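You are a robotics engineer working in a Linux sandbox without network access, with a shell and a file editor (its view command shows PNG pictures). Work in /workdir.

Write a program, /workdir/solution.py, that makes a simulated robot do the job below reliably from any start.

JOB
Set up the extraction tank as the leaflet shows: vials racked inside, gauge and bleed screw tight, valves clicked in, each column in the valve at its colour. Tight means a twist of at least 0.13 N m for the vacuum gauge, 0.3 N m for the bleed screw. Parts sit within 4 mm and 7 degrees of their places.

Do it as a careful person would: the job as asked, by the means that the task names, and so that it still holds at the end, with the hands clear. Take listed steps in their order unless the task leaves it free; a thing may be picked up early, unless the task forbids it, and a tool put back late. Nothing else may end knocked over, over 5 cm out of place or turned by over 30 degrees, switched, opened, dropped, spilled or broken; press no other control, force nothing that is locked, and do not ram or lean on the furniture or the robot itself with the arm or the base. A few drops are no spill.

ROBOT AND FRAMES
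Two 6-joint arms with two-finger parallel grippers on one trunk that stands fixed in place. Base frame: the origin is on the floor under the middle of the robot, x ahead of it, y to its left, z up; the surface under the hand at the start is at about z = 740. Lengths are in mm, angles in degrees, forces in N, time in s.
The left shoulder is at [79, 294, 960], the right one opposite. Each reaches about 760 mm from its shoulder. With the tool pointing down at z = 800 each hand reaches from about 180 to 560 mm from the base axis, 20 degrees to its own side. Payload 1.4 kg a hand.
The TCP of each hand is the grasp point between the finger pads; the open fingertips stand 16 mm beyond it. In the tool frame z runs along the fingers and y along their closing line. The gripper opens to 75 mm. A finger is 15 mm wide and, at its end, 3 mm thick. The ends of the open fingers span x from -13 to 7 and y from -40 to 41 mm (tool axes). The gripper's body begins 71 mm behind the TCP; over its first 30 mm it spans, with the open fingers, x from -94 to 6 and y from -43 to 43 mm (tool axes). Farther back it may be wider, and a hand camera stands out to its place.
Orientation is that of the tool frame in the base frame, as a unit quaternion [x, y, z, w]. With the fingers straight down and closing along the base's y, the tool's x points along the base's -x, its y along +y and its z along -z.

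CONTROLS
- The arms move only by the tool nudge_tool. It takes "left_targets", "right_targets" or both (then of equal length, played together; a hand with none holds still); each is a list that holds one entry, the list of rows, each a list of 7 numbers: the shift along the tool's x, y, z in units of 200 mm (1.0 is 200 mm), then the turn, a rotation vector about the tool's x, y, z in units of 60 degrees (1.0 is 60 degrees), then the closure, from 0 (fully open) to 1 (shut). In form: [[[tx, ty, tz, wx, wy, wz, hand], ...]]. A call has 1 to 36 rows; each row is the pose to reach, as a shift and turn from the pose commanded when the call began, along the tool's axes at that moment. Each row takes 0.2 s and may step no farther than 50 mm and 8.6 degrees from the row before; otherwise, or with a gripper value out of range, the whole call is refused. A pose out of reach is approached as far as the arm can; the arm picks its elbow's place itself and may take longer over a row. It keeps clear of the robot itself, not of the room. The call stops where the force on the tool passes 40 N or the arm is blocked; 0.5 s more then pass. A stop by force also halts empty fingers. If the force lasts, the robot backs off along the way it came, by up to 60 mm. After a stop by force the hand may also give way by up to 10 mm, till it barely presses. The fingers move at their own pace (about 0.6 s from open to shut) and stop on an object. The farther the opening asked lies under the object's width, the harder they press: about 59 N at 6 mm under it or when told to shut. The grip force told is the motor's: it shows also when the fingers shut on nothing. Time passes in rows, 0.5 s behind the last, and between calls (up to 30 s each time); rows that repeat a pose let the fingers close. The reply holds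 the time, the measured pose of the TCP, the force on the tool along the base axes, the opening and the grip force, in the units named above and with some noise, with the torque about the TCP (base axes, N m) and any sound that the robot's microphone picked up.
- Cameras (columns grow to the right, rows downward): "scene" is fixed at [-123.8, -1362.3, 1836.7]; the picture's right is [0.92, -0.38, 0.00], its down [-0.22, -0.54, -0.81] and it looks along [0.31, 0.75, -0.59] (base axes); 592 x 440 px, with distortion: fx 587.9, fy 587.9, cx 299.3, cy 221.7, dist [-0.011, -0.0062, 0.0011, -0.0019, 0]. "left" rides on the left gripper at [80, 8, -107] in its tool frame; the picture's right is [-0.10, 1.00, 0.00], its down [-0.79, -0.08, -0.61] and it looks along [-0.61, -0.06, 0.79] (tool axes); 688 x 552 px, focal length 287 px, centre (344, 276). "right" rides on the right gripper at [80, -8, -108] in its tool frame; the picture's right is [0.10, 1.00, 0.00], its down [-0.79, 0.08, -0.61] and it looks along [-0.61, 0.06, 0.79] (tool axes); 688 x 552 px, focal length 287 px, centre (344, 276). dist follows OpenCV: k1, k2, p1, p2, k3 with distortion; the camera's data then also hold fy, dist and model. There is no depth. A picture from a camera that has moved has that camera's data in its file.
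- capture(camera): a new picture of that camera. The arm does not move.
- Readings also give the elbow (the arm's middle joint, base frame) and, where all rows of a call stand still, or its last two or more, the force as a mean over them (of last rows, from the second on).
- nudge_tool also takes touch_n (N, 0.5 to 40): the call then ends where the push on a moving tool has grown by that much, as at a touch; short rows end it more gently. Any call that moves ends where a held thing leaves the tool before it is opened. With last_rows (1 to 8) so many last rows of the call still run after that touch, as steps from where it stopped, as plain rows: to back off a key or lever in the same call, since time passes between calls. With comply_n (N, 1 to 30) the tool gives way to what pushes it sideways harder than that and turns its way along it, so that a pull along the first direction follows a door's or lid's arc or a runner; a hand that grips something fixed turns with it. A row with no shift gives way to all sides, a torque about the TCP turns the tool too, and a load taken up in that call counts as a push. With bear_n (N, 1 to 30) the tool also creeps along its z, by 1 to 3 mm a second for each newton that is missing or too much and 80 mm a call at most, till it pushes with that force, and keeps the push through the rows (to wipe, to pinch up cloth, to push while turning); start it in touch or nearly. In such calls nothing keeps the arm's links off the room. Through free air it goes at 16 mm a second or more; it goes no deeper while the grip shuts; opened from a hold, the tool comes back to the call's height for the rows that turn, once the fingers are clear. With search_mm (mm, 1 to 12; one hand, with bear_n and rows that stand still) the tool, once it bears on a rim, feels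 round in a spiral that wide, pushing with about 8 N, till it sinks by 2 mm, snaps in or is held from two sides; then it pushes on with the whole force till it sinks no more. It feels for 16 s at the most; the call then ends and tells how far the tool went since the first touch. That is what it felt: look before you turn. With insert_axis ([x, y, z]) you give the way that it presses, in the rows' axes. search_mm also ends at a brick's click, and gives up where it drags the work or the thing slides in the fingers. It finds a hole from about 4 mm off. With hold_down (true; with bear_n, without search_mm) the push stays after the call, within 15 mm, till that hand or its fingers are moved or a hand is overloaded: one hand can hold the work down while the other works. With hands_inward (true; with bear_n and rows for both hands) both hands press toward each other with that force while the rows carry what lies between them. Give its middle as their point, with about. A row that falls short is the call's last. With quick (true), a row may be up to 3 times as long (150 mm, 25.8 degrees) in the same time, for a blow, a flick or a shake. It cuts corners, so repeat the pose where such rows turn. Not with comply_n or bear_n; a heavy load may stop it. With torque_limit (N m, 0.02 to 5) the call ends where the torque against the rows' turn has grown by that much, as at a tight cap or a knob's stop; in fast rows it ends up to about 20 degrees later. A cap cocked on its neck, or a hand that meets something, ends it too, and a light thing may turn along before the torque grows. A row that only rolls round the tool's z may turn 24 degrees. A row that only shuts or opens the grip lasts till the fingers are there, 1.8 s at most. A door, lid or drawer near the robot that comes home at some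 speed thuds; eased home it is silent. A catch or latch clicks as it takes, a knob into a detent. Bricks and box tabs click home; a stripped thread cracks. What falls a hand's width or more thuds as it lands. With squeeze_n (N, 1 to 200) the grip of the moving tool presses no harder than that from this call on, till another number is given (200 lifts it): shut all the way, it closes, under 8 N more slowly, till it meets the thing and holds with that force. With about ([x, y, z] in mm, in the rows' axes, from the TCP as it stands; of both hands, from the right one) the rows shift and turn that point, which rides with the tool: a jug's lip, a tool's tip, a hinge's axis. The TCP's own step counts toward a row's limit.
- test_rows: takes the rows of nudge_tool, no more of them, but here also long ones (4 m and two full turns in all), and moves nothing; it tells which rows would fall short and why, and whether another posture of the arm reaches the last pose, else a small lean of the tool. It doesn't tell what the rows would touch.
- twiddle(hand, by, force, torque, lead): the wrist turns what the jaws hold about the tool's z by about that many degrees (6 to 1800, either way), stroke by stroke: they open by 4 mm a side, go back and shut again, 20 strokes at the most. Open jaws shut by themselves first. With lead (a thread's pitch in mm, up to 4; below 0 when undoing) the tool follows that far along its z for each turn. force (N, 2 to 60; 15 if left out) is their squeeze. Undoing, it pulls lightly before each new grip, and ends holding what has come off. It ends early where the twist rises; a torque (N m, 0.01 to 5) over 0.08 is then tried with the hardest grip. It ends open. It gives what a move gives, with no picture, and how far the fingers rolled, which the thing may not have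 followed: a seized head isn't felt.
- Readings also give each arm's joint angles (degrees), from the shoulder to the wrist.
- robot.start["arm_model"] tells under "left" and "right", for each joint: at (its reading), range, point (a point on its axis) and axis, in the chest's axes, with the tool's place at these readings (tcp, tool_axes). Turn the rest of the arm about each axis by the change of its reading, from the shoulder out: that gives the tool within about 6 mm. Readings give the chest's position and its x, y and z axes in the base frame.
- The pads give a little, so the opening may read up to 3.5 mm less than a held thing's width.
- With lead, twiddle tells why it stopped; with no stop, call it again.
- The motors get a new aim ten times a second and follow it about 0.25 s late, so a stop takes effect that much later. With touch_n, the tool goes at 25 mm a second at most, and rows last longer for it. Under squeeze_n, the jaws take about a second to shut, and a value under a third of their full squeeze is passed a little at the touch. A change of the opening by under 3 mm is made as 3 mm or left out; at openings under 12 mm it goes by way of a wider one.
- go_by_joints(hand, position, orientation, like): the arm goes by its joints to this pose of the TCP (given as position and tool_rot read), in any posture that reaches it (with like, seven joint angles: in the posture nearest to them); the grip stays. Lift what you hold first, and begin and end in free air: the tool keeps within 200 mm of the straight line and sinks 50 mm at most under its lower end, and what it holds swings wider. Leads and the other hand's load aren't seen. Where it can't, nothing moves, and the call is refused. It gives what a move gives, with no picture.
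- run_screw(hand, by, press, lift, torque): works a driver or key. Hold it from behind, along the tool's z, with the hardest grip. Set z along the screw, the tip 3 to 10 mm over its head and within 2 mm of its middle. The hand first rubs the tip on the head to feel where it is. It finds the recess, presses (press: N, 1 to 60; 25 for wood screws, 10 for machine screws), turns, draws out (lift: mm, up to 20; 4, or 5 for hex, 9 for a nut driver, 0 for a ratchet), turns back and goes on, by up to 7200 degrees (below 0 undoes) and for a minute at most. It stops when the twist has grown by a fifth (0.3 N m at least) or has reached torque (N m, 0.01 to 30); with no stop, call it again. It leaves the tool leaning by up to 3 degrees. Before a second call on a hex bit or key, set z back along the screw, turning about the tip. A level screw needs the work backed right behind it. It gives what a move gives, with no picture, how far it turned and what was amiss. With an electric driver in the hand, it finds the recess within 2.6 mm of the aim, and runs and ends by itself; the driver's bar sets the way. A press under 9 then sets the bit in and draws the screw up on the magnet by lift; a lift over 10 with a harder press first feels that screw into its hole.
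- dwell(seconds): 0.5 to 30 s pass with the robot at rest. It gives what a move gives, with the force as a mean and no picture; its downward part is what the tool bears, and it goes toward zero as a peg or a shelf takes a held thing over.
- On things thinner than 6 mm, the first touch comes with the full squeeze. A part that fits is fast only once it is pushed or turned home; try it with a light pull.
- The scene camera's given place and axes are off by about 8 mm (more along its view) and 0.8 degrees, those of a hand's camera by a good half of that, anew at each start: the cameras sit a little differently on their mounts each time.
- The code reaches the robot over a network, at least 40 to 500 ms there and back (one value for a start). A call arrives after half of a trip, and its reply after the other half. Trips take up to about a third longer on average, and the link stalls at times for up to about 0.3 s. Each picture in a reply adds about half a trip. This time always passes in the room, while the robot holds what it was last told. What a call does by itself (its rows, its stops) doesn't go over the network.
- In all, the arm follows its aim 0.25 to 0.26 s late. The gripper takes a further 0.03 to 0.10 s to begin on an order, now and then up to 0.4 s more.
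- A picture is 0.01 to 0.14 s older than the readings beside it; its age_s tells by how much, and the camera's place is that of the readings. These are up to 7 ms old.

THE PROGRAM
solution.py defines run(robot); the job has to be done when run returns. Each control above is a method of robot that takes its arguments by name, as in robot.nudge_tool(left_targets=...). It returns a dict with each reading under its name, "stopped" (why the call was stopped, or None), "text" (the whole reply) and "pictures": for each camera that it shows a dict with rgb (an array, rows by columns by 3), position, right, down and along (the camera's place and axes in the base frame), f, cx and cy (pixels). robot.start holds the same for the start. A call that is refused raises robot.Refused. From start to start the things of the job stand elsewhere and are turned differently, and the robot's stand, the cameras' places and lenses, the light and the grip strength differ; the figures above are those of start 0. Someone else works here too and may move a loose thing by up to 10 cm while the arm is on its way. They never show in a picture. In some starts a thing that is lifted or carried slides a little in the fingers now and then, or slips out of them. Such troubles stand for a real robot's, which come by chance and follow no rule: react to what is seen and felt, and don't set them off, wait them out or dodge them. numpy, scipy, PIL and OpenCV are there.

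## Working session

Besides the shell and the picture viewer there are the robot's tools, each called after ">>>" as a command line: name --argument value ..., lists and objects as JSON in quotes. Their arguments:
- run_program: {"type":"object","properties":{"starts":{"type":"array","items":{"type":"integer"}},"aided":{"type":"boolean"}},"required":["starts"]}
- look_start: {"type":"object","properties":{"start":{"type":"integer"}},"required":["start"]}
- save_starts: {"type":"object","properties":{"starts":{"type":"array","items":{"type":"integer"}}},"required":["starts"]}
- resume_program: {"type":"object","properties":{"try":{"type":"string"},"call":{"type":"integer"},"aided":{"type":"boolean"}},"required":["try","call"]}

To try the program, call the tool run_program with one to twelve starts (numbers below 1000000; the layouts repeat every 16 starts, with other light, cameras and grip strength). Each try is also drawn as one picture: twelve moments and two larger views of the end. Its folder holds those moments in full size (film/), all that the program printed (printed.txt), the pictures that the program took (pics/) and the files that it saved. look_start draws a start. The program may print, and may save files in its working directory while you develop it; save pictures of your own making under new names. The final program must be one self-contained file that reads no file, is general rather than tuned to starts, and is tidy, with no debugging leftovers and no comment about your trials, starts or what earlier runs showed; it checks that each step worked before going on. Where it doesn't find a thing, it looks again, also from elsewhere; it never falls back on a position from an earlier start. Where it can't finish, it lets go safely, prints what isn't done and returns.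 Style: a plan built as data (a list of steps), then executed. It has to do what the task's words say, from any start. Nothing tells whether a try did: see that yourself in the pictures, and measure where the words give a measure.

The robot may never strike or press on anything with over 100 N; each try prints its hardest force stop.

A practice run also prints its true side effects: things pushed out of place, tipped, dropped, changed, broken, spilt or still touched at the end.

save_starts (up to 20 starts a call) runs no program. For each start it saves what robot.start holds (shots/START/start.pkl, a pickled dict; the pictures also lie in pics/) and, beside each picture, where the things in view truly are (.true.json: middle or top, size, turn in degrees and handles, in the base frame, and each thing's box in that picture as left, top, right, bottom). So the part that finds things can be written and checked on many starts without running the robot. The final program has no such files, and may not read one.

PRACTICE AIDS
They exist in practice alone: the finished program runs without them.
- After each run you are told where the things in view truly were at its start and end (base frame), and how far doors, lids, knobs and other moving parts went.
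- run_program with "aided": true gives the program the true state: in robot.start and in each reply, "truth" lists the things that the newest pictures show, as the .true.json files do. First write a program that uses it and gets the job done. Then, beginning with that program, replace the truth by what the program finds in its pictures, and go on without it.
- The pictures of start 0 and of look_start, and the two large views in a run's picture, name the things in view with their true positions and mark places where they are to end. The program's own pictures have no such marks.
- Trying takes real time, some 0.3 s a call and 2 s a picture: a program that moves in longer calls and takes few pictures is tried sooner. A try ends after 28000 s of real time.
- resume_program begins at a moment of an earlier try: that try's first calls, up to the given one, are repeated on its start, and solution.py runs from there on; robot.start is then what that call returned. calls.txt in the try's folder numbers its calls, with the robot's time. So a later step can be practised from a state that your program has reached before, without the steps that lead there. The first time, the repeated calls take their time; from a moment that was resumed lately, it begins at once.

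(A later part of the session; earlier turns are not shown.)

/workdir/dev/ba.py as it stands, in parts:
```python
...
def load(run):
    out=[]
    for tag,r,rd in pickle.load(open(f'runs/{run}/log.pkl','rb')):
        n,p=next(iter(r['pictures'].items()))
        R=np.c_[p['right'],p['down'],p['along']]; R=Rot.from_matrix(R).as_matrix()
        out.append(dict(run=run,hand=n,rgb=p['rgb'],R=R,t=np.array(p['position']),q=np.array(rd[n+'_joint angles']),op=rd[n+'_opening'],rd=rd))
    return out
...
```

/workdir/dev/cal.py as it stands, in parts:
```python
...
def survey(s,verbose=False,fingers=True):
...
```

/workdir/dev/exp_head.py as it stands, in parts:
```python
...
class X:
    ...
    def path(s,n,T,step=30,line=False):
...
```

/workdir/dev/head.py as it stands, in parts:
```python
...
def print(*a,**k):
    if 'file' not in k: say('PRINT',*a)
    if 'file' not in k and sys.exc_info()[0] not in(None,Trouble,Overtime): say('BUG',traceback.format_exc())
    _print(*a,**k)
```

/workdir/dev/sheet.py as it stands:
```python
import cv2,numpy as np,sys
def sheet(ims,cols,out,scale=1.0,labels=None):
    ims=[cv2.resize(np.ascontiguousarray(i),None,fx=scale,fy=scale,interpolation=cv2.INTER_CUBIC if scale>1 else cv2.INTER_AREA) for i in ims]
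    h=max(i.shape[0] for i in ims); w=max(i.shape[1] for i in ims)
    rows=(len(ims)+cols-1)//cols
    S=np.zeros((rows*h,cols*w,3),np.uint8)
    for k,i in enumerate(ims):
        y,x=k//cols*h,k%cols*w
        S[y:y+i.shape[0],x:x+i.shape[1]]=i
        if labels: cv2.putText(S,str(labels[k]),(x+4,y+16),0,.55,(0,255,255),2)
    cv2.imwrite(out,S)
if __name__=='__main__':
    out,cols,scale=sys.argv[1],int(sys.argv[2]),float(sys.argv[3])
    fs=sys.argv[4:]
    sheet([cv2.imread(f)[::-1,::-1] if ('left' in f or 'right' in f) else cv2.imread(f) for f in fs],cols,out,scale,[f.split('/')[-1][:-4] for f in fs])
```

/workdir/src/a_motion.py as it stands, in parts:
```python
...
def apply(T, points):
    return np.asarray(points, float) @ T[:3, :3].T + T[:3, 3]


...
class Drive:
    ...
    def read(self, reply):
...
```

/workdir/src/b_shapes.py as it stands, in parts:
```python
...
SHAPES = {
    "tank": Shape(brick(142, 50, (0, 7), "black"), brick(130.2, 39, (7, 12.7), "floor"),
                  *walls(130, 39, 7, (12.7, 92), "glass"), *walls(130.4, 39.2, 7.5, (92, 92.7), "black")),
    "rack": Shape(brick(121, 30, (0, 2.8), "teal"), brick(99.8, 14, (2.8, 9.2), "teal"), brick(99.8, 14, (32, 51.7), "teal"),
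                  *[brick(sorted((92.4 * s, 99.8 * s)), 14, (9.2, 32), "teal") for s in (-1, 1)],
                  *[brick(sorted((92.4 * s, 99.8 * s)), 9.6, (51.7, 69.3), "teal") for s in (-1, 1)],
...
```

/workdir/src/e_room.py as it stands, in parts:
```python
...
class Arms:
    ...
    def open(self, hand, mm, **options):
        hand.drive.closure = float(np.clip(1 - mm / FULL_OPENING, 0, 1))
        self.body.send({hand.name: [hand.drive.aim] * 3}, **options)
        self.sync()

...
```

>>> run_program --starts '[35,38,39,40,43,44,45,46,50,57,58,63]' --aided true

```text
start 35: the program ran to its end; ended at 765 s after 437 calls; force stops 1, the hardest at 40 N; side effects: none; picture: runs/015_start35/film.png
truly, at the start (base frame, mm): vacuum tank middle [468.0, -21.0, 788.0], turned -96.0 degrees; vial rack middle [195.0, 7.0, 775.0], turned 85.0 degrees; tank lid middle [329.0, -40.0, 758.0], turned -95.0 degrees; collection vial middle [219.0, -212.0, 778.0], turned -90.0 degrees; extraction column middle [367.0, 216.0, 775.0], turned 127.0 degrees; collection vial middle [267.0, -212.0, 778.0], turned -90.0 degrees; extraction column middle [203.0, 214.0, 775.0], turned -82.0 degrees; collection vial middle [315.0, -212.0, 778.0], turned -90.0 degrees; extraction column middle [513.0, 242.0, 775.0], turned -102.0 degrees; collection vial middle [363.0, -212.0, 778.0], turned -90.0 degrees; extraction column middle [263.0, 258.0, 781.0], turned -91.0 degrees; collection vial middle [411.0, -212.0, 778.0], turned -90.0 degrees; extraction column middle [308.0, 322.0, 775.0], turned 23.0 degrees; vacuum gauge middle [330.0, -280.0, 756.0], turned 176.0 degrees; bleed screw middle [499.0, -201.0, 753.0], turned -47.0 degrees; flow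 valve middle [219.0, 170.0, 762.0], turned -90.0 degrees
truly, at the end (base frame, mm): vacuum tank middle [468.0, -21.0, 788.0], turned -96.0 degrees; vial rack middle [196.0, 34.0, 775.0], turned 83.0 degrees; tank lid middle [329.0, -40.0, 758.0], turned -95.0 degrees; collection vial middle [219.0, -212.0, 778.0], turned -90.0 degrees; extraction column middle [367.0, 216.0, 775.0], turned 127.0 degrees; collection vial middle [267.0, -212.0, 778.0], turned -90.0 degrees; extraction column middle [203.0, 214.0, 775.0], turned -82.0 degrees; collection vial middle [315.0, -212.0, 778.0], turned -90.0 degrees; collection vial middle [363.0, -212.0, 778.0], turned -90.0 degrees; extraction column middle [263.0, 258.0, 781.0], turned -91.0 degrees; collection vial middle [411.0, -212.0, 778.0], turned -90.0 degrees; extraction column middle [308.0, 322.0, 775.0], turned 23.0 degrees; vacuum gauge middle [330.0, -280.0, 756.0], turned 176.0 degrees; bleed screw middle [499.0, -201.0, 753.0], turned -47.0 degrees; flow valve middle [267.0, 140.0, 747.0], turned -22.0 degrees; flow valve middle [304.0, 134.0, 747.0], turned 133.0 degrees
Trying again, since there is no room for the hand at the rack.
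Trying again, since the fingers don't get round the rack.
Trying again, since the left arm was stopped on its way.
Trying again, since there is no room for the hand at the rack.
Trying again, since the fingers don't get round the rack.
Trying again, since the fingers don't get round the rack.
Trying again, since the fingers don't get round the rack.
Trying again, since the right arm was stopped on its way.
Trying again, since there is no room for the hand at the rack.
Trying again, since the fingers don't get round the rack.
Trouble with the rack in the tank: the rack couldn't be brought to its place.
Trying again, since the right arm was stopped on its way.
Trying again, since the right arm was stopped on its way.
Trying again, since the right arm was stopped on its way.
Trying again, since the fingers don't get round the rack.
Trying again, since the fingers don't get round the rack.
Trying again, since the fingers don't get round the rack.
Trying again, since there is no room for the hand at the rack.
Trying again, since there is no room for the hand at the rack.
Trying again, since there is no room for the hand at the rack.
Trying again, since the fingers don't get round the rack.
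Trouble with the rack in the tank: the rack couldn't be brought to its place.
Trying again, since there is no room for the hand at the rack.
Trying again, since the fingers don't get round the rack.
Trying again, since the fingers don't get round the rack.
Trying again, since the fingers don't get round the rack.
Trying again, since there is no room for the hand at the rack.
Trying again, since there is no room for the hand at the rack.
Trying again, since there is no room for the hand at the rack.
Trying again, since the right arm was stopped on its way.
Trying again, since the right arm was stopped on its way.
Trying again, since there is no room for the hand at the rack.
Trouble with the rack in the tank: the rack couldn't be brought to its place.
FAILED the rack in the tank
clock 765 pics 68 cpu 104

start 38: the program ran to its end; ended at 2199 s after 1174 calls; force stops 1, the hardest at 40 N; side effects: none; picture: runs/015_start38/film.png
truly, at the start (base frame, mm): vacuum tank middle [587.0, -130.0, 788.0], turned -96.0 degrees; vial rack middle [329.0, -152.0, 775.0], turned -86.0 degrees; tank lid middle [433.0, -144.0, 758.0], turned -95.0 degrees; collection vial middle [319.0, -312.0, 778.0], turned -90.0 degrees; extraction column middle [563.0, 183.0, 775.0], turned 27.0 degrees; collection vial middle [367.0, -312.0, 778.0], turned -90.0 degrees; extraction column middle [319.0, 142.0, 781.0], turned -90.0 degrees; collection vial middle [415.0, -312.0, 778.0], turned -90.0 degrees; extraction column middle [588.0, 234.0, 775.0], turned 41.0 degrees; collection vial middle [463.0, -312.0, 778.0], turned -90.0 degrees; extraction column middle [352.0, 192.0, 748.0], turned 18.0 degrees; collection vial middle [511.0, -312.0, 778.0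], turned -90.0 degrees; extraction column middle [415.0, 142.0, 781.0], turned -90.0 degrees; vacuum gauge middle [470.0, -481.0, 756.0], turned -48.0 degrees; bleed screw middle [482.0, -401.0, 753.0], turned 59.0 degrees; flow valve middle [300.0, 24.0, 747.0], turned 85.0 degrees
truly, at the end (base frame, mm): vacuum tank middle [413.0, -143.0, 788.0], turned -89.0 degrees; vial rack middle [413.0, -141.0, 791.0], turned -89.0 degrees; tank lid middle [414.0, -143.0, 848.0], turned -89.0 degrees; collection vial middle [414.0, -209.0, 793.0], turned -31.0 degrees; extraction column middle [413.0, -75.0, 903.0], turned -4.0 degrees; collection vial middle [414.0, -175.0, 793.0], turned -75.0 degrees; extraction column middle [413.0, -109.0, 903.0], turned -103.0 degrees; collection vial middle [414.0, -141.0, 793.0], turned -37.0 degrees; extraction column middle [416.0, -144.0, 904.0], turned -52.0 degrees; collection vial middle [413.0, -107.0, 793.0], turned -59.0 degrees; extraction column middle [414.0, -177.0, 903.0], turned -36.0 degrees; collection vial middle [413.0, -73.0, 793.0], turned -30.0 degrees; extraction column middle [415.0, -210.0, 903.0], turned 14.0 degrees; vacuum gauge middle [412.0, -31.0, 873.0], turned 14.0 degrees; bleed screw middle [415.0, -255.0, 870.0], turned 89.0 degrees; flow valve middle [413.0, -109.0, 862.0], turned -60.0 degrees
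Trying again, since the valve doesn't go into the lid.
Letting go, since the valve doesn't go into the strip.
clock 2199 pics 236 cpu 241

start 39: the program ran to its end; ended at 816 s after 260 calls; force stops 0; side effects: spe rack on the floor; spe lid on the floor; picture: runs/015_start39/film.png
truly, at the start (base frame, mm): vacuum tank middle [622.0, -61.0, 788.0], turned -91.0 degrees; vial rack middle [375.0, -115.0, 775.0], turned -88.0 degrees; tank lid middle [489.0, -85.0, 758.0], turned -100.0 degrees; collection vial middle [450.0, -263.0, 778.0], turned -92.0 degrees; extraction column middle [513.0, 192.0, 781.0], turned -90.0 degrees; collection vial middle [498.0, -264.0, 778.0], turned -92.0 degrees; extraction column middle [337.0, 252.0, 775.0], turned -48.0 degrees; collection vial middle [546.0, -265.0, 778.0], turned -92.0 degrees; extraction column middle [616.0, 289.0, 775.0], turned 72.0 degrees; collection vial middle [594.0, -267.0, 778.0], turned -92.0 degrees; extraction column middle [411.0, 275.0, 775.0], turned -56.0 degrees; collection vial middle [642.0, -268.0, 778.0], turned -92.0 degrees; extraction column middle [573.0, 256.0, 775.0], turned 139.0 degrees; vacuum gauge middle [466.0, -420.0, 756.0], turned -117.0 degrees; bleed screw middle [610.0, -325.0, 753.0], turned -122.0 degrees; flow valve middle [317.0, 160.0, 747.0], turned 16.0 degrees
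truly, at the end (base frame, mm): vacuum tank middle [622.0, -61.0, 788.0], turned -91.0 degrees; tank lid middle [447.0, -56.0, 18.0], turned -102.0 degrees; collection vial middle [450.0, -263.0, 778.0], turned -92.0 degrees; extraction column middle [513.0, 192.0, 781.0], turned -90.0 degrees; collection vial middle [498.0, -264.0, 778.0], turned -92.0 degrees; extraction column middle [337.0, 252.0, 775.0], turned -48.0 degrees; collection vial middle [546.0, -265.0, 778.0], turned -92.0 degrees; extraction column middle [616.0, 289.0, 775.0], turned 72.0 degrees; collection vial middle [594.0, -267.0, 778.0], turned -92.0 degrees; extraction column middle [411.0, 275.0, 775.0], turned -56.0 degrees; collection vial middle [642.0, -268.0, 778.0], turned -92.0 degrees; extraction column middle [573.0, 256.0, 775.0], turned 139.0 degrees; vacuum gauge middle [466.0, -420.0, 756.0], turned -117.0 degrees; bleed screw middle [610.0, -325.0, 753.0], turned -122.0 degrees; flow valve middle [317.0, 160.0, 747.0], turned 16.0 degrees; flow valve middle [373.0, 40.0, 747.0], turned 8.0 degrees
Trying again, since the rack is nowhere to be seen.
Trouble with drawing the tank within reach: the rack is nowhere to be seen.
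Trying again, since the lid is nowhere to be seen.
.body.robot.capture(camera=hand.name)["pictures"][hand.name]
              ~~~~~~~~~~~~~~~~~~~~~~~^^^^^^^^^^^^^^^^^^
  File "solution.py", line 2834, in call
    if s.clock>min(LIMIT,T0[0]+STEP_LIMIT): raise Overtime()
                                            ^^^^^^^^^^^^^^^^
<run_path>.Overtime

clock 816 pics 114 cpu 231

start 40: the program ran to its end; ended at 1725 s after 839 calls; force stops 2, the hardest at 40 N; side effects: none; picture: runs/015_start40/film.png
truly, at the start (base frame, mm): vacuum tank middle [543.0, -76.0, 788.0], turned -84.0 degrees; vial rack middle [256.0, -77.0, 775.0], turned -95.0 degrees; tank lid middle [390.0, -93.0, 758.0], turned -89.0 degrees; collection vial middle [269.0, -262.0, 778.0], turned -90.0 degrees; extraction column middle [456.0, 273.0, 775.0], turned -76.0 degrees; collection vial middle [317.0, -262.0, 778.0], turned -90.0 degrees; extraction column middle [281.0, 250.0, 775.0], turned 8.0 degrees; collection vial middle [365.0, -262.0, 778.0], turned -90.0 degrees; extraction column middle [461.0, 192.0, 781.0], turned -90.0 degrees; collection vial middle [413.0, -262.0, 778.0], turned -90.0 degrees; extraction column middle [384.0, 251.0, 775.0], turned -6.0 degrees; extraction column middle [365.0, 192.0, 781.0], turned -90.0 degrees; vacuum gauge middle [410.0, -377.0, 756.0], turned -54.0 degrees; bleed screw middle [390.0, -317.0, 753.0], turned 6.0 degrees; flow valve middle [269.0, 120.0, 762.0], turned -90.0 degrees; flow valve middle [338.0, 74.0, 747.0], turned 26.0 degrees
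truly, at the end (base frame, mm): vacuum tank middle [405.0, -90.0, 788.0], turned -90.0 degrees; vial rack middle [405.0, -90.0, 791.0], turned -90.0 degrees; tank lid middle [406.0, -90.0, 848.0], turned -90.0 degrees; extraction column middle [406.0, -22.0, 903.0], turned -120.0 degrees; collection vial middle [405.0, -56.0, 793.0], turned -75.0 degrees; extraction column middle [406.0, -55.0, 903.0], turned -9.0 degrees; collection vial middle [405.0, -90.0, 793.0], turned -75.0 degrees; extraction column middle [405.0, -89.0, 903.0], turned -90.0 degrees; collection vial middle [405.0, -124.0, 793.0], turned -74.0 degrees; extraction column middle [405.0, -124.0, 903.0], turned -81.0 degrees; collection vial middle [406.0, -158.0, 793.0], turned -90.0 degrees; extraction column middle [406.0, -157.0, 903.0], turned -90.0 degrees; vacuum gauge middle [407.0, 22.0, 873.0], turned 6.0 degrees; bleed screw middle [405.0, -202.0, 870.0], turned 22.0 degrees; flow valve middle [406.0, -22.0, 862.0], turned 166.0 degrees; flow valve middle [406.0, -56.0, 862.0], turned 166.0 degrees
clock 1725 pics 165 cpu 165

start 43: the program ran to its end; ended at 2267 s after 1141 calls; force stops 0; side effects: none; picture: runs/015_start43/film.png
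truly, at the start (base frame, mm): vacuum tank middle [627.0, -111.0, 788.0], turned -89.0 degrees; vial rack middle [351.0, -109.0, 775.0], turned -88.0 degrees; tank lid middle [479.0, -124.0, 758.0], turned -95.0 degrees; collection vial middle [392.0, -307.0, 778.0], turned -87.0 degrees; extraction column middle [639.0, 190.0, 775.0], turned 35.0 degrees; collection vial middle [440.0, -305.0, 778.0], turned -87.0 degrees; extraction column middle [348.0, 190.0, 775.0], turned -159.0 degrees; collection vial middle [488.0, -302.0, 778.0], turned -87.0 degrees; extraction column middle [689.0, 149.0, 775.0], turned 116.0 degrees; collection vial middle [536.0, -300.0, 778.0], turned -87.0 degrees; extraction column middle [395.0, 179.0, 775.0], turned 133.0 degrees; collection vial middle [584.0, -297.0, 778.0], turned -87.0 degrees; extraction column middle [480.0, 198.0, 775.0], turned 117.0 degrees; vacuum gauge middle [449.0, -432.0, 756.0], turned -62.0 degrees; bleed screw middle [556.0, -398.0, 753.0], turned -118.0 degrees; flow valve middle [343.0, 41.0, 747.0], turned -14.0 degrees
truly, at the end (base frame, mm): vacuum tank middle [415.0, -119.0, 788.0], turned -91.0 degrees; vial rack middle [413.0, -119.0, 791.0], turned -91.0 degrees; tank lid middle [415.0, -118.0, 848.0], turned -91.0 degrees; collection vial middle [412.0, -187.0, 793.0], turned -10.0 degrees; extraction column middle [415.0, -50.0, 903.0], turned 4.0 degrees; collection vial middle [412.0, -153.0, 793.0], turned -75.0 degrees; extraction column middle [416.0, -84.0, 903.0], turned -172.0 degrees; collection vial middle [413.0, -119.0, 793.0], turned -57.0 degrees; extraction column middle [415.0, -119.0, 904.0], turned 132.0 degrees; collection vial middle [413.0, -85.0, 793.0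], turned -55.0 degrees; extraction column middle [415.0, -152.0, 903.0], turned 118.0 degrees; collection vial middle [413.0, -51.0, 793.0], turned -77.0 degrees; extraction column middle [415.0, -185.0, 903.0], turned 102.0 degrees; vacuum gauge middle [417.0, -6.0, 873.0], turned -18.0 degrees; bleed screw middle [413.0, -230.0, 870.0], turned -87.0 degrees; flow valve middle [415.0, -84.0, 862.0], turned -151.0 degrees
Trying again, since the valve doesn't go into the strip.
Trying again, since the fingers don't get round the valve.
clock 2267 pics 223 cpu 232

start 44: the program ran to its end; ended at 2219 s after 1023 calls; force stops 0; side effects: none; picture: runs/015_start44/film.png
truly, at the start (base frame, mm): vacuum tank middle [578.0, -113.0, 788.0], turned -101.0 degrees; vial rack middle [309.0, -111.0, 775.0], turned -91.0 degrees; tank lid middle [434.0, -149.0, 758.0], turned -86.0 degrees; collection vial middle [324.0, -333.0, 778.0], turned -90.0 degrees; extraction column middle [488.0, 127.0, 781.0], turned -93.0 degrees; collection vial middle [372.0, -333.0, 778.0], turned -90.0 degrees; extraction column middle [400.0, 210.0, 775.0], turned 13.0 degrees; collection vial middle [420.0, -333.0, 778.0], turned -90.0 degrees; extraction column middle [614.0, 67.0, 775.0], turned -155.0 degrees; collection vial middle [468.0, -333.0, 778.0], turned -90.0 degrees; extraction column middle [392.0, 132.0, 781.0], turned -93.0 degrees; collection vial middle [516.0, -333.0, 778.0], turned -90.0 degrees; extraction column middle [495.0, 222.0, 775.0], turned 36.0 degrees; vacuum gauge middle [372.0, -463.0, 756.0], turned 173.0 degrees; bleed screw middle [472.0, -399.0, 753.0], turned -170.0 degrees; flow valve middle [321.0, 43.0, 747.0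], turned 73.0 degrees
truly, at the end (base frame, mm): vacuum tank middle [414.0, -142.0, 788.0], turned -90.0 degrees; vial rack middle [414.0, -141.0, 791.0], turned -90.0 degrees; tank lid middle [414.0, -142.0, 848.0], turned -90.0 degrees; collection vial middle [414.0, -73.0, 793.0], turned -1.0 degrees; extraction column middle [413.0, -73.0, 903.0], turned -110.0 degrees; collection vial middle [414.0, -107.0, 793.0], turned -76.0 degrees; extraction column middle [414.0, -107.0, 903.0], turned -56.0 degrees; collection vial middle [414.0, -141.0, 793.0], turned -75.0 degrees; extraction column middle [413.0, -142.0, 903.0], turned -154.0 degrees; collection vial middle [414.0, -175.0, 793.0], turned -76.0 degrees; extraction column middle [414.0, -176.0, 904.0], turned 24.0 degrees; collection vial middle [414.0, -208.0, 793.0], turned -90.0 degrees; extraction column middle [415.0, -209.0, 903.0], turned 37.0 degrees; vacuum gauge middle [413.0, -30.0, 873.0], turned -137.0 degrees; bleed screw middle [414.0, -254.0, 870.0], turned -152.0 degrees; flow valve middle [414.0, -108.0, 862.0], turned -105.0 degrees
Trying again, since the fingers don't get round the valve.
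Trying again, since the fingers don't get round the valve.
Trying again, since the fingers don't get round the valve.
Trying again, since the fingers don't get round the valve.
Trying again, since the fingers don't get round the green column.
clock 2219 pics 194 cpu 275

start 45: the program ran to its end; ended at 1908 s after 853 calls; force stops 1, the hardest at 40 N; side effects: none; picture: runs/015_start45/film.png
truly, at the start (base frame, mm): vacuum tank middle [482.0, -157.0, 788.0], turned -94.0 degrees; vial rack middle [221.0, -184.0, 775.0], turned -84.0 degrees; tank lid middle [322.0, -158.0, 758.0], turned -90.0 degrees; collection vial middle [256.0, -363.0, 778.0], turned -89.0 degrees; extraction column middle [363.0, 92.0, 781.0], turned -90.0 degrees; collection vial middle [304.0, -362.0, 778.0], turned -89.0 degrees; extraction column middle [196.0, 138.0, 775.0], turned -106.0 degrees; collection vial middle [352.0, -361.0, 778.0], turned -89.0 degrees; extraction column middle [477.0, 99.0, 775.0], turned 122.0 degrees; collection vial middle [400.0, -360.0, 778.0], turned -89.0 degrees; extraction column middle [297.0, 157.0, 775.0], turned -11.0 degrees; collection vial middle [448.0, -359.0, 778.0], turned -89.0 degrees; extraction column middle [426.0, 178.0, 775.0], turned -169.0 degrees; vacuum gauge middle [282.0, -487.0, 756.0], turned 175.0 degrees; bleed screw middle [493.0, -453.0, 753.0], turned -94.0 degrees; flow valve middle [231.0, 51.0, 747.0], turned -173.0 degrees
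truly, at the end (base frame, mm): vacuum tank middle [407.0, -155.0, 788.0], turned -90.0 degrees; vial rack middle [407.0, -154.0, 791.0], turned -90.0 degrees; tank lid middle [408.0, -154.0, 848.0], turned -90.0 degrees; collection vial middle [407.0, -222.0, 793.0], turned 15.0 degrees; extraction column middle [407.0, -87.0, 903.0], turned -104.0 degrees; collection vial middle [407.0, -188.0, 793.0], turned -75.0 degrees; extraction column middle [408.0, -119.0, 903.0], turned -152.0 degrees; collection vial middle [407.0, -154.0, 793.0], turned -59.0 degrees; extraction column middle [408.0, -154.0, 903.0], turned 105.0 degrees; collection vial middle [407.0, -121.0, 793.0], turned -45.0 degrees; extraction column middle [408.0, -189.0, 903.0], turned -55.0 degrees; collection vial middle [407.0, -86.0, 793.0], turned -59.0 degrees; extraction column middle [408.0, -223.0, 903.0], turned -154.0 degrees; vacuum gauge middle [407.0, -42.0, 873.0], turned -154.0 degrees; bleed screw middle [408.0, -266.0, 870.0], turned -79.0 degrees; flow valve middle [408.0, -188.0, 862.0], turned -165.0 degrees
clock 1908 pics 167 cpu 185

start 46: the program ran to its end; ended at 2101 s after 938 calls; force stops 1, the hardest at 40 N; side effects: none; picture: runs/015_start46/film.png
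truly, at the start (base frame, mm): vacuum tank middle [650.0, -167.0, 788.0], turned -95.0 degrees; vial rack middle [396.0, -181.0, 775.0], turned -95.0 degrees; tank lid middle [492.0, -170.0, 758.0], turned -90.0 degrees; collection vial middle [343.0, -364.0, 778.0], turned -91.0 degrees; extraction column middle [525.0, 116.0, 775.0], turned -67.0 degrees; collection vial middle [391.0, -365.0, 778.0], turned -91.0 degrees; extraction column middle [369.0, 171.0, 775.0], turned 118.0 degrees; collection vial middle [439.0, -366.0, 778.0], turned -91.0 degrees; extraction column middle [597.0, 144.0, 775.0], turned -114.0 degrees; collection vial middle [487.0, -368.0, 778.0], turned -91.0 degrees; extraction column middle [473.0, 162.0, 775.0], turned 57.0 degrees; collection vial middle [535.0, -369.0, 778.0], turned -91.0 degrees; extraction column middle [465.0, 92.0, 781.0], turned -90.0 degrees; vacuum gauge middle [416.0, -476.0, 756.0], turned 10.0 degrees; bleed screw middle [502.0, -452.0, 753.0], turned -169.0 degrees; flow valve middle [345.0, 39.0, 747.0], turned 85.0 degrees
truly, at the end (base frame, mm): vacuum tank middle [417.0, -167.0, 788.0], turned -90.0 degrees; vial rack middle [416.0, -168.0, 791.0], turned -90.0 degrees; tank lid middle [417.0, -167.0, 848.0], turned -90.0 degrees; collection vial middle [417.0, -236.0, 793.0], turned 12.0 degrees; extraction column middle [416.0, -99.0, 903.0], turned -97.0 degrees; collection vial middle [416.0, -202.0, 793.0], turned -77.0 degrees; extraction column middle [416.0, -133.0, 903.0], turned 103.0 degrees; collection vial middle [416.0, -168.0, 793.0], turned -61.0 degrees; extraction column middle [417.0, -167.0, 903.0], turned -128.0 degrees; collection vial middle [416.0, -134.0, 793.0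], turned -47.0 degrees; extraction column middle [416.0, -201.0, 903.0], turned 26.0 degrees; extraction column middle [417.0, -235.0, 903.0], turned -90.0 degrees; vacuum gauge middle [416.0, -55.0, 873.0], turned 55.0 degrees; bleed screw middle [417.0, -279.0, 870.0], turned -151.0 degrees; flow valve middle [416.0, -133.0, 862.0], turned 165.0 degrees; flow valve middle [417.0, -167.0, 862.0], turned 165.0 degrees
clock 2101 pics 175 cpu 229

start 50: the program ran to its end; ended at 2574 s after 1292 calls; force stops 0; side effects: none; picture: runs/015_start50/film.png
truly, at the start (base frame, mm): vacuum tank middle [488.0, -18.0, 788.0], turned -88.0 degrees; vial rack middle [250.0, -12.0, 775.0], turned -89.0 degrees; tank lid middle [344.0, -30.0, 758.0], turned -87.0 degrees; collection vial middle [231.0, -211.0, 778.0], turned -89.0 degrees; extraction column middle [511.0, 214.0, 775.0], turned 90.0 degrees; collection vial middle [279.0, -210.0, 778.0], turned -89.0 degrees; extraction column middle [234.0, 301.0, 775.0], turned 59.0 degrees; collection vial middle [327.0, -209.0, 778.0], turned -89.0 degrees; extraction column middle [401.0, 298.0, 775.0], turned 152.0 degrees; collection vial middle [375.0, -208.0, 778.0], turned -89.0 degrees; extraction column middle [273.0, 325.0, 775.0], turned 76.0 degrees; collection vial middle [423.0, -207.0, 778.0], turned -89.0 degrees; extraction column middle [352.0, 310.0, 775.0], turned 51.0 degrees; vacuum gauge middle [397.0, -374.0, 756.0], turned 82.0 degrees; bleed screw middle [372.0, -267.0, 753.0], turned -30.0 degrees; flow valve middle [211.0, 197.0, 747.0], turned 12.0 degrees
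truly, at the end (base frame, mm): vacuum tank middle [418.0, -19.0, 788.0], turned -90.0 degrees; vial rack middle [417.0, -17.0, 791.0], turned -90.0 degrees; tank lid middle [419.0, -18.0, 848.0], turned -90.0 degrees; collection vial middle [417.0, 51.0, 793.0], turned 0.0 degrees; extraction column middle [419.0, 50.0, 903.0], turned -118.0 degrees; collection vial middle [417.0, 17.0, 793.0], turned -76.0 degrees; extraction column middle [419.0, 16.0, 903.0], turned -44.0 degrees; collection vial middle [417.0, -17.0, 793.0], turned -89.0 degrees; extraction column middle [419.0, -18.0, 903.0], turned 1.0 degrees; collection vial middle [417.0, -51.0, 793.0], turned -59.0 degrees; extraction column middle [419.0, -53.0, 903.0], turned -88.0 degrees; collection vial middle [416.0, -86.0, 793.0], turned -45.0 degrees; extraction column middle [419.0, -86.0, 903.0], turned -68.0 degrees; vacuum gauge middle [419.0, 94.0, 873.0], turned 144.0 degrees; bleed screw middle [419.0, -130.0, 870.0], turned 0.0 degrees; flow valve middle [419.0, -86.0, 862.0], turned -165.0 degrees
Trying again, since the red column doesn't go into the lid.
Letting go, since the red column doesn't go into the strip.
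clock 2574 pics 304 cpu 393

start 57: the program ran to its end; ended at 2289 s after 1095 calls; force stops 1, the hardest at 40 N; side effects: none; picture: runs/015_start57/film.png
truly, at the start (base frame, mm): vacuum tank middle [601.0, -31.0, 788.0], turned 87.0 degrees; vial rack middle [315.0, -55.0, 775.0], turned -96.0 degrees; tank lid middle [443.0, -41.0, 758.0], turned -85.0 degrees; collection vial middle [325.0, -222.0, 778.0], turned -91.0 degrees; extraction column middle [596.0, 247.0, 775.0], turned 106.0 degrees; collection vial middle [373.0, -223.0, 778.0], turned -91.0 degrees; extraction column middle [284.0, 337.0, 775.0], turned 13.0 degrees; collection vial middle [421.0, -224.0, 778.0], turned -91.0 degrees; extraction column middle [558.0, 303.0, 775.0], turned -159.0 degrees; collection vial middle [469.0, -225.0, 778.0], turned -91.0 degrees; extraction column middle [357.0, 298.0, 775.0], turned -167.0 degrees; collection vial middle [517.0, -226.0, 778.0], turned -91.0 degrees; extraction column middle [415.0, 242.0, 781.0], turned -90.0 degrees; vacuum gauge middle [433.0, -341.0, 756.0], turned 176.0 degrees; bleed screw middle [552.0, -345.0, 753.0], turned 66.0 degrees; flow valve middle [277.0, 165.0, 747.0], turned -99.0 degrees
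truly, at the end (base frame, mm): vacuum tank middle [411.0, -50.0, 788.0], turned 90.0 degrees; vial rack middle [409.0, -48.0, 791.0], turned -90.0 degrees; tank lid middle [411.0, -50.0, 848.0], turned -90.0 degrees; extraction column middle [411.0, -16.0, 903.0], turned -169.0 degrees; extraction column middle [411.0, -49.0, 903.0], turned 92.0 degrees; extraction column middle [410.0, -83.0, 903.0], turned 106.0 degrees; extraction column middle [412.0, -117.0, 903.0], turned -165.0 degrees; bleed screw middle [412.0, -162.0, 870.0], turned 96.0 degrees; flow valve middle [411.0, -117.0, 862.0], turned -159.0 degrees; hose coupling middle [322.0, -420.0, 746.0], turned -90.0 degrees; hose coupling middle [322.0, -466.0, 746.0], turned -90.0 degrees; filter funnel middle [346.0, 378.0, 772.0], turned -90.0 degrees; hose coupling middle [322.0, -511.0, 746.0], turned -90.0 degrees; hose coupling middle [322.0, -553.0, 746.0], turned -90.0 degrees; filter funnel middle [435.0, 378.0, 772.0], turned -89.0 degrees; hose coupling middle [322.0, -600.0, 746.0], turned -90.0 degrees
Trying again, since the valve doesn't go into the lid.
clock 2288 pics 219 cpu 248

start 58: the program ran to its end; ended at 2430 s after 1188 calls; force stops 2, the hardest at 40 N; side effects: none; picture: runs/015_start58/film.png
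truly, at the start (base frame, mm): vacuum tank middle [608.0, -79.0, 788.0], turned -91.0 degrees; vial rack middle [313.0, -115.0, 775.0], turned -89.0 degrees; tank lid middle [482.0, -98.0, 758.0], turned -93.0 degrees; collection vial middle [449.0, -367.0, 778.0], turned -80.0 degrees; extraction column middle [519.0, 229.0, 781.0], turned -84.0 degrees; collection vial middle [496.0, -358.0, 778.0], turned -80.0 degrees; extraction column middle [371.0, 273.0, 748.0], turned -168.0 degrees; collection vial middle [543.0, -349.0, 778.0], turned -80.0 degrees; extraction column middle [634.0, 204.0, 775.0], turned 139.0 degrees; collection vial middle [591.0, -341.0, 778.0], turned -80.0 degrees; extraction column middle [320.0, 75.0, 775.0], turned 64.0 degrees; collection vial middle [638.0, -332.0, 778.0], turned -80.0 degrees; extraction column middle [467.0, 285.0, 748.0], turned 4.0 degrees; vacuum gauge middle [321.0, -337.0, 756.0], turned -78.0 degrees; bleed screw middle [507.0, -446.0, 753.0], turned 167.0 degrees; flow valve middle [306.0, 218.0, 747.0], turned 152.0 degrees
truly, at the end (base frame, mm): vacuum tank middle [402.0, -85.0, 788.0], turned -89.0 degrees; vial rack middle [400.0, -86.0, 791.0], turned -89.0 degrees; tank lid middle [403.0, -86.0, 848.0], turned -89.0 degrees; extraction column middle [401.0, -18.0, 903.0], turned -112.0 degrees; extraction column middle [402.0, -52.0, 903.0], turned -120.0 degrees; extraction column middle [403.0, -88.0, 904.0], turned 61.0 degrees; extraction column middle [403.0, -120.0, 903.0], turned -132.0 degrees; collection vial middle [402.0, -155.0, 793.0], turned -93.0 degrees; extraction column middle [404.0, -153.0, 903.0], turned -127.0 degrees; bleed screw middle [405.0, -198.0, 870.0],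 turned -162.0 degrees; flow valve middle [403.0, -120.0, 862.0], turned -149.0 degrees; flow valve middle [402.0, -52.0, 862.0], turned -175.0 degrees; flow valve middle [403.0, -86.0, 863.0], turned -162.0 degrees; flow valve middle [404.0, -154.0, 862.0], turned 120.0 degrees; filter funnel middle [334.0, 341.0, 772.0], turned -94.0 degrees; hose coupling middle [322.0, -470.0, 746.0], turned -90.0 degrees
Trying again, since the fingers don't get round the valve.
Trying again, since the valve doesn't go into the strip.
clock 2430 pics 241 cpu 259

start 63: the program ran to its end; ended at 1766 s after 924 calls; force stops 1, the hardest at 40 N; side effects: none; picture: runs/015_start63/film.png
truly, at the start (base frame, mm): vacuum tank middle [617.0, -74.0, 788.0], turned -92.0 degrees; vial rack middle [357.0, -67.0, 775.0], turned -90.0 degrees; tank lid middle [494.0, -91.0, 758.0], turned 96.0 degrees; collection vial middle [362.0, -283.0, 778.0], turned -84.0 degrees; extraction column middle [622.0, 235.0, 775.0], turned -155.0 degrees; collection vial middle [410.0, -278.0, 778.0], turned -84.0 degrees; extraction column middle [356.0, 255.0, 775.0], turned -30.0 degrees; collection vial middle [457.0, -273.0, 778.0], turned -84.0 degrees; extraction column middle [530.0, 145.0, 760.0], turned -21.0 degrees; collection vial middle [505.0, -268.0, 778.0], turned -84.0 degrees; extraction column middle [541.0, 248.0, 775.0], turned -79.0 degrees; collection vial middle [553.0, -262.0, 778.0], turned -84.0 degrees; extraction column middle [465.0, 192.0, 781.0], turned -90.0 degrees; vacuum gauge middle [354.0, -352.0, 756.0], turned -74.0 degrees; bleed screw middle [461.0, -398.0, 753.0], turned -82.0 degrees; flow valve middle [385.0, 153.0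, 747.0], turned 147.0 degrees
truly, at the end (base frame, mm): vacuum tank middle [422.0, -78.0, 788.0], turned -90.0 degrees; vial rack middle [424.0, -76.0, 791.0], turned -90.0 degrees; tank lid middle [422.0, -78.0, 848.0], turned 90.0 degrees; collection vial middle [423.0, -144.0, 793.0], turned -89.0 degrees; extraction column middle [423.0, -147.0, 903.0], turned -150.0 degrees; extraction column middle [422.0, -112.0, 903.0], turned -90.0 degrees; extraction column middle [421.0, -78.0, 904.0], turned 118.0 degrees; extraction column middle [422.0, -45.0, 903.0], turned -168.0 degrees; extraction column middle [422.0, -10.0, 903.0], turned -150.0 degrees; vacuum gauge middle [421.0, -190.0, 873.0], turned -52.0 degrees; bleed screw middle [422.0, 34.0, 870.0], turned -23.0 degrees; flow valve middle [422.0, -78.0, 863.0], turned -165.0 degrees; flow valve middle [421.0, -112.0, 862.0], turned 164.0 degrees; flow valve middle [422.0, -10.0, 862.0], turned -123.0 degrees; flow valve middle [422.0, -44.0, 862.0], turned -136.0 degrees; flow valve middle [422.0, -146.0, 862.0], turned -163.0 degrees
Trying again, since the left hand can't reach that far.
Trying again, since the fingers don't get round the green column.
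clock 1766 pics 169 cpu 189
```

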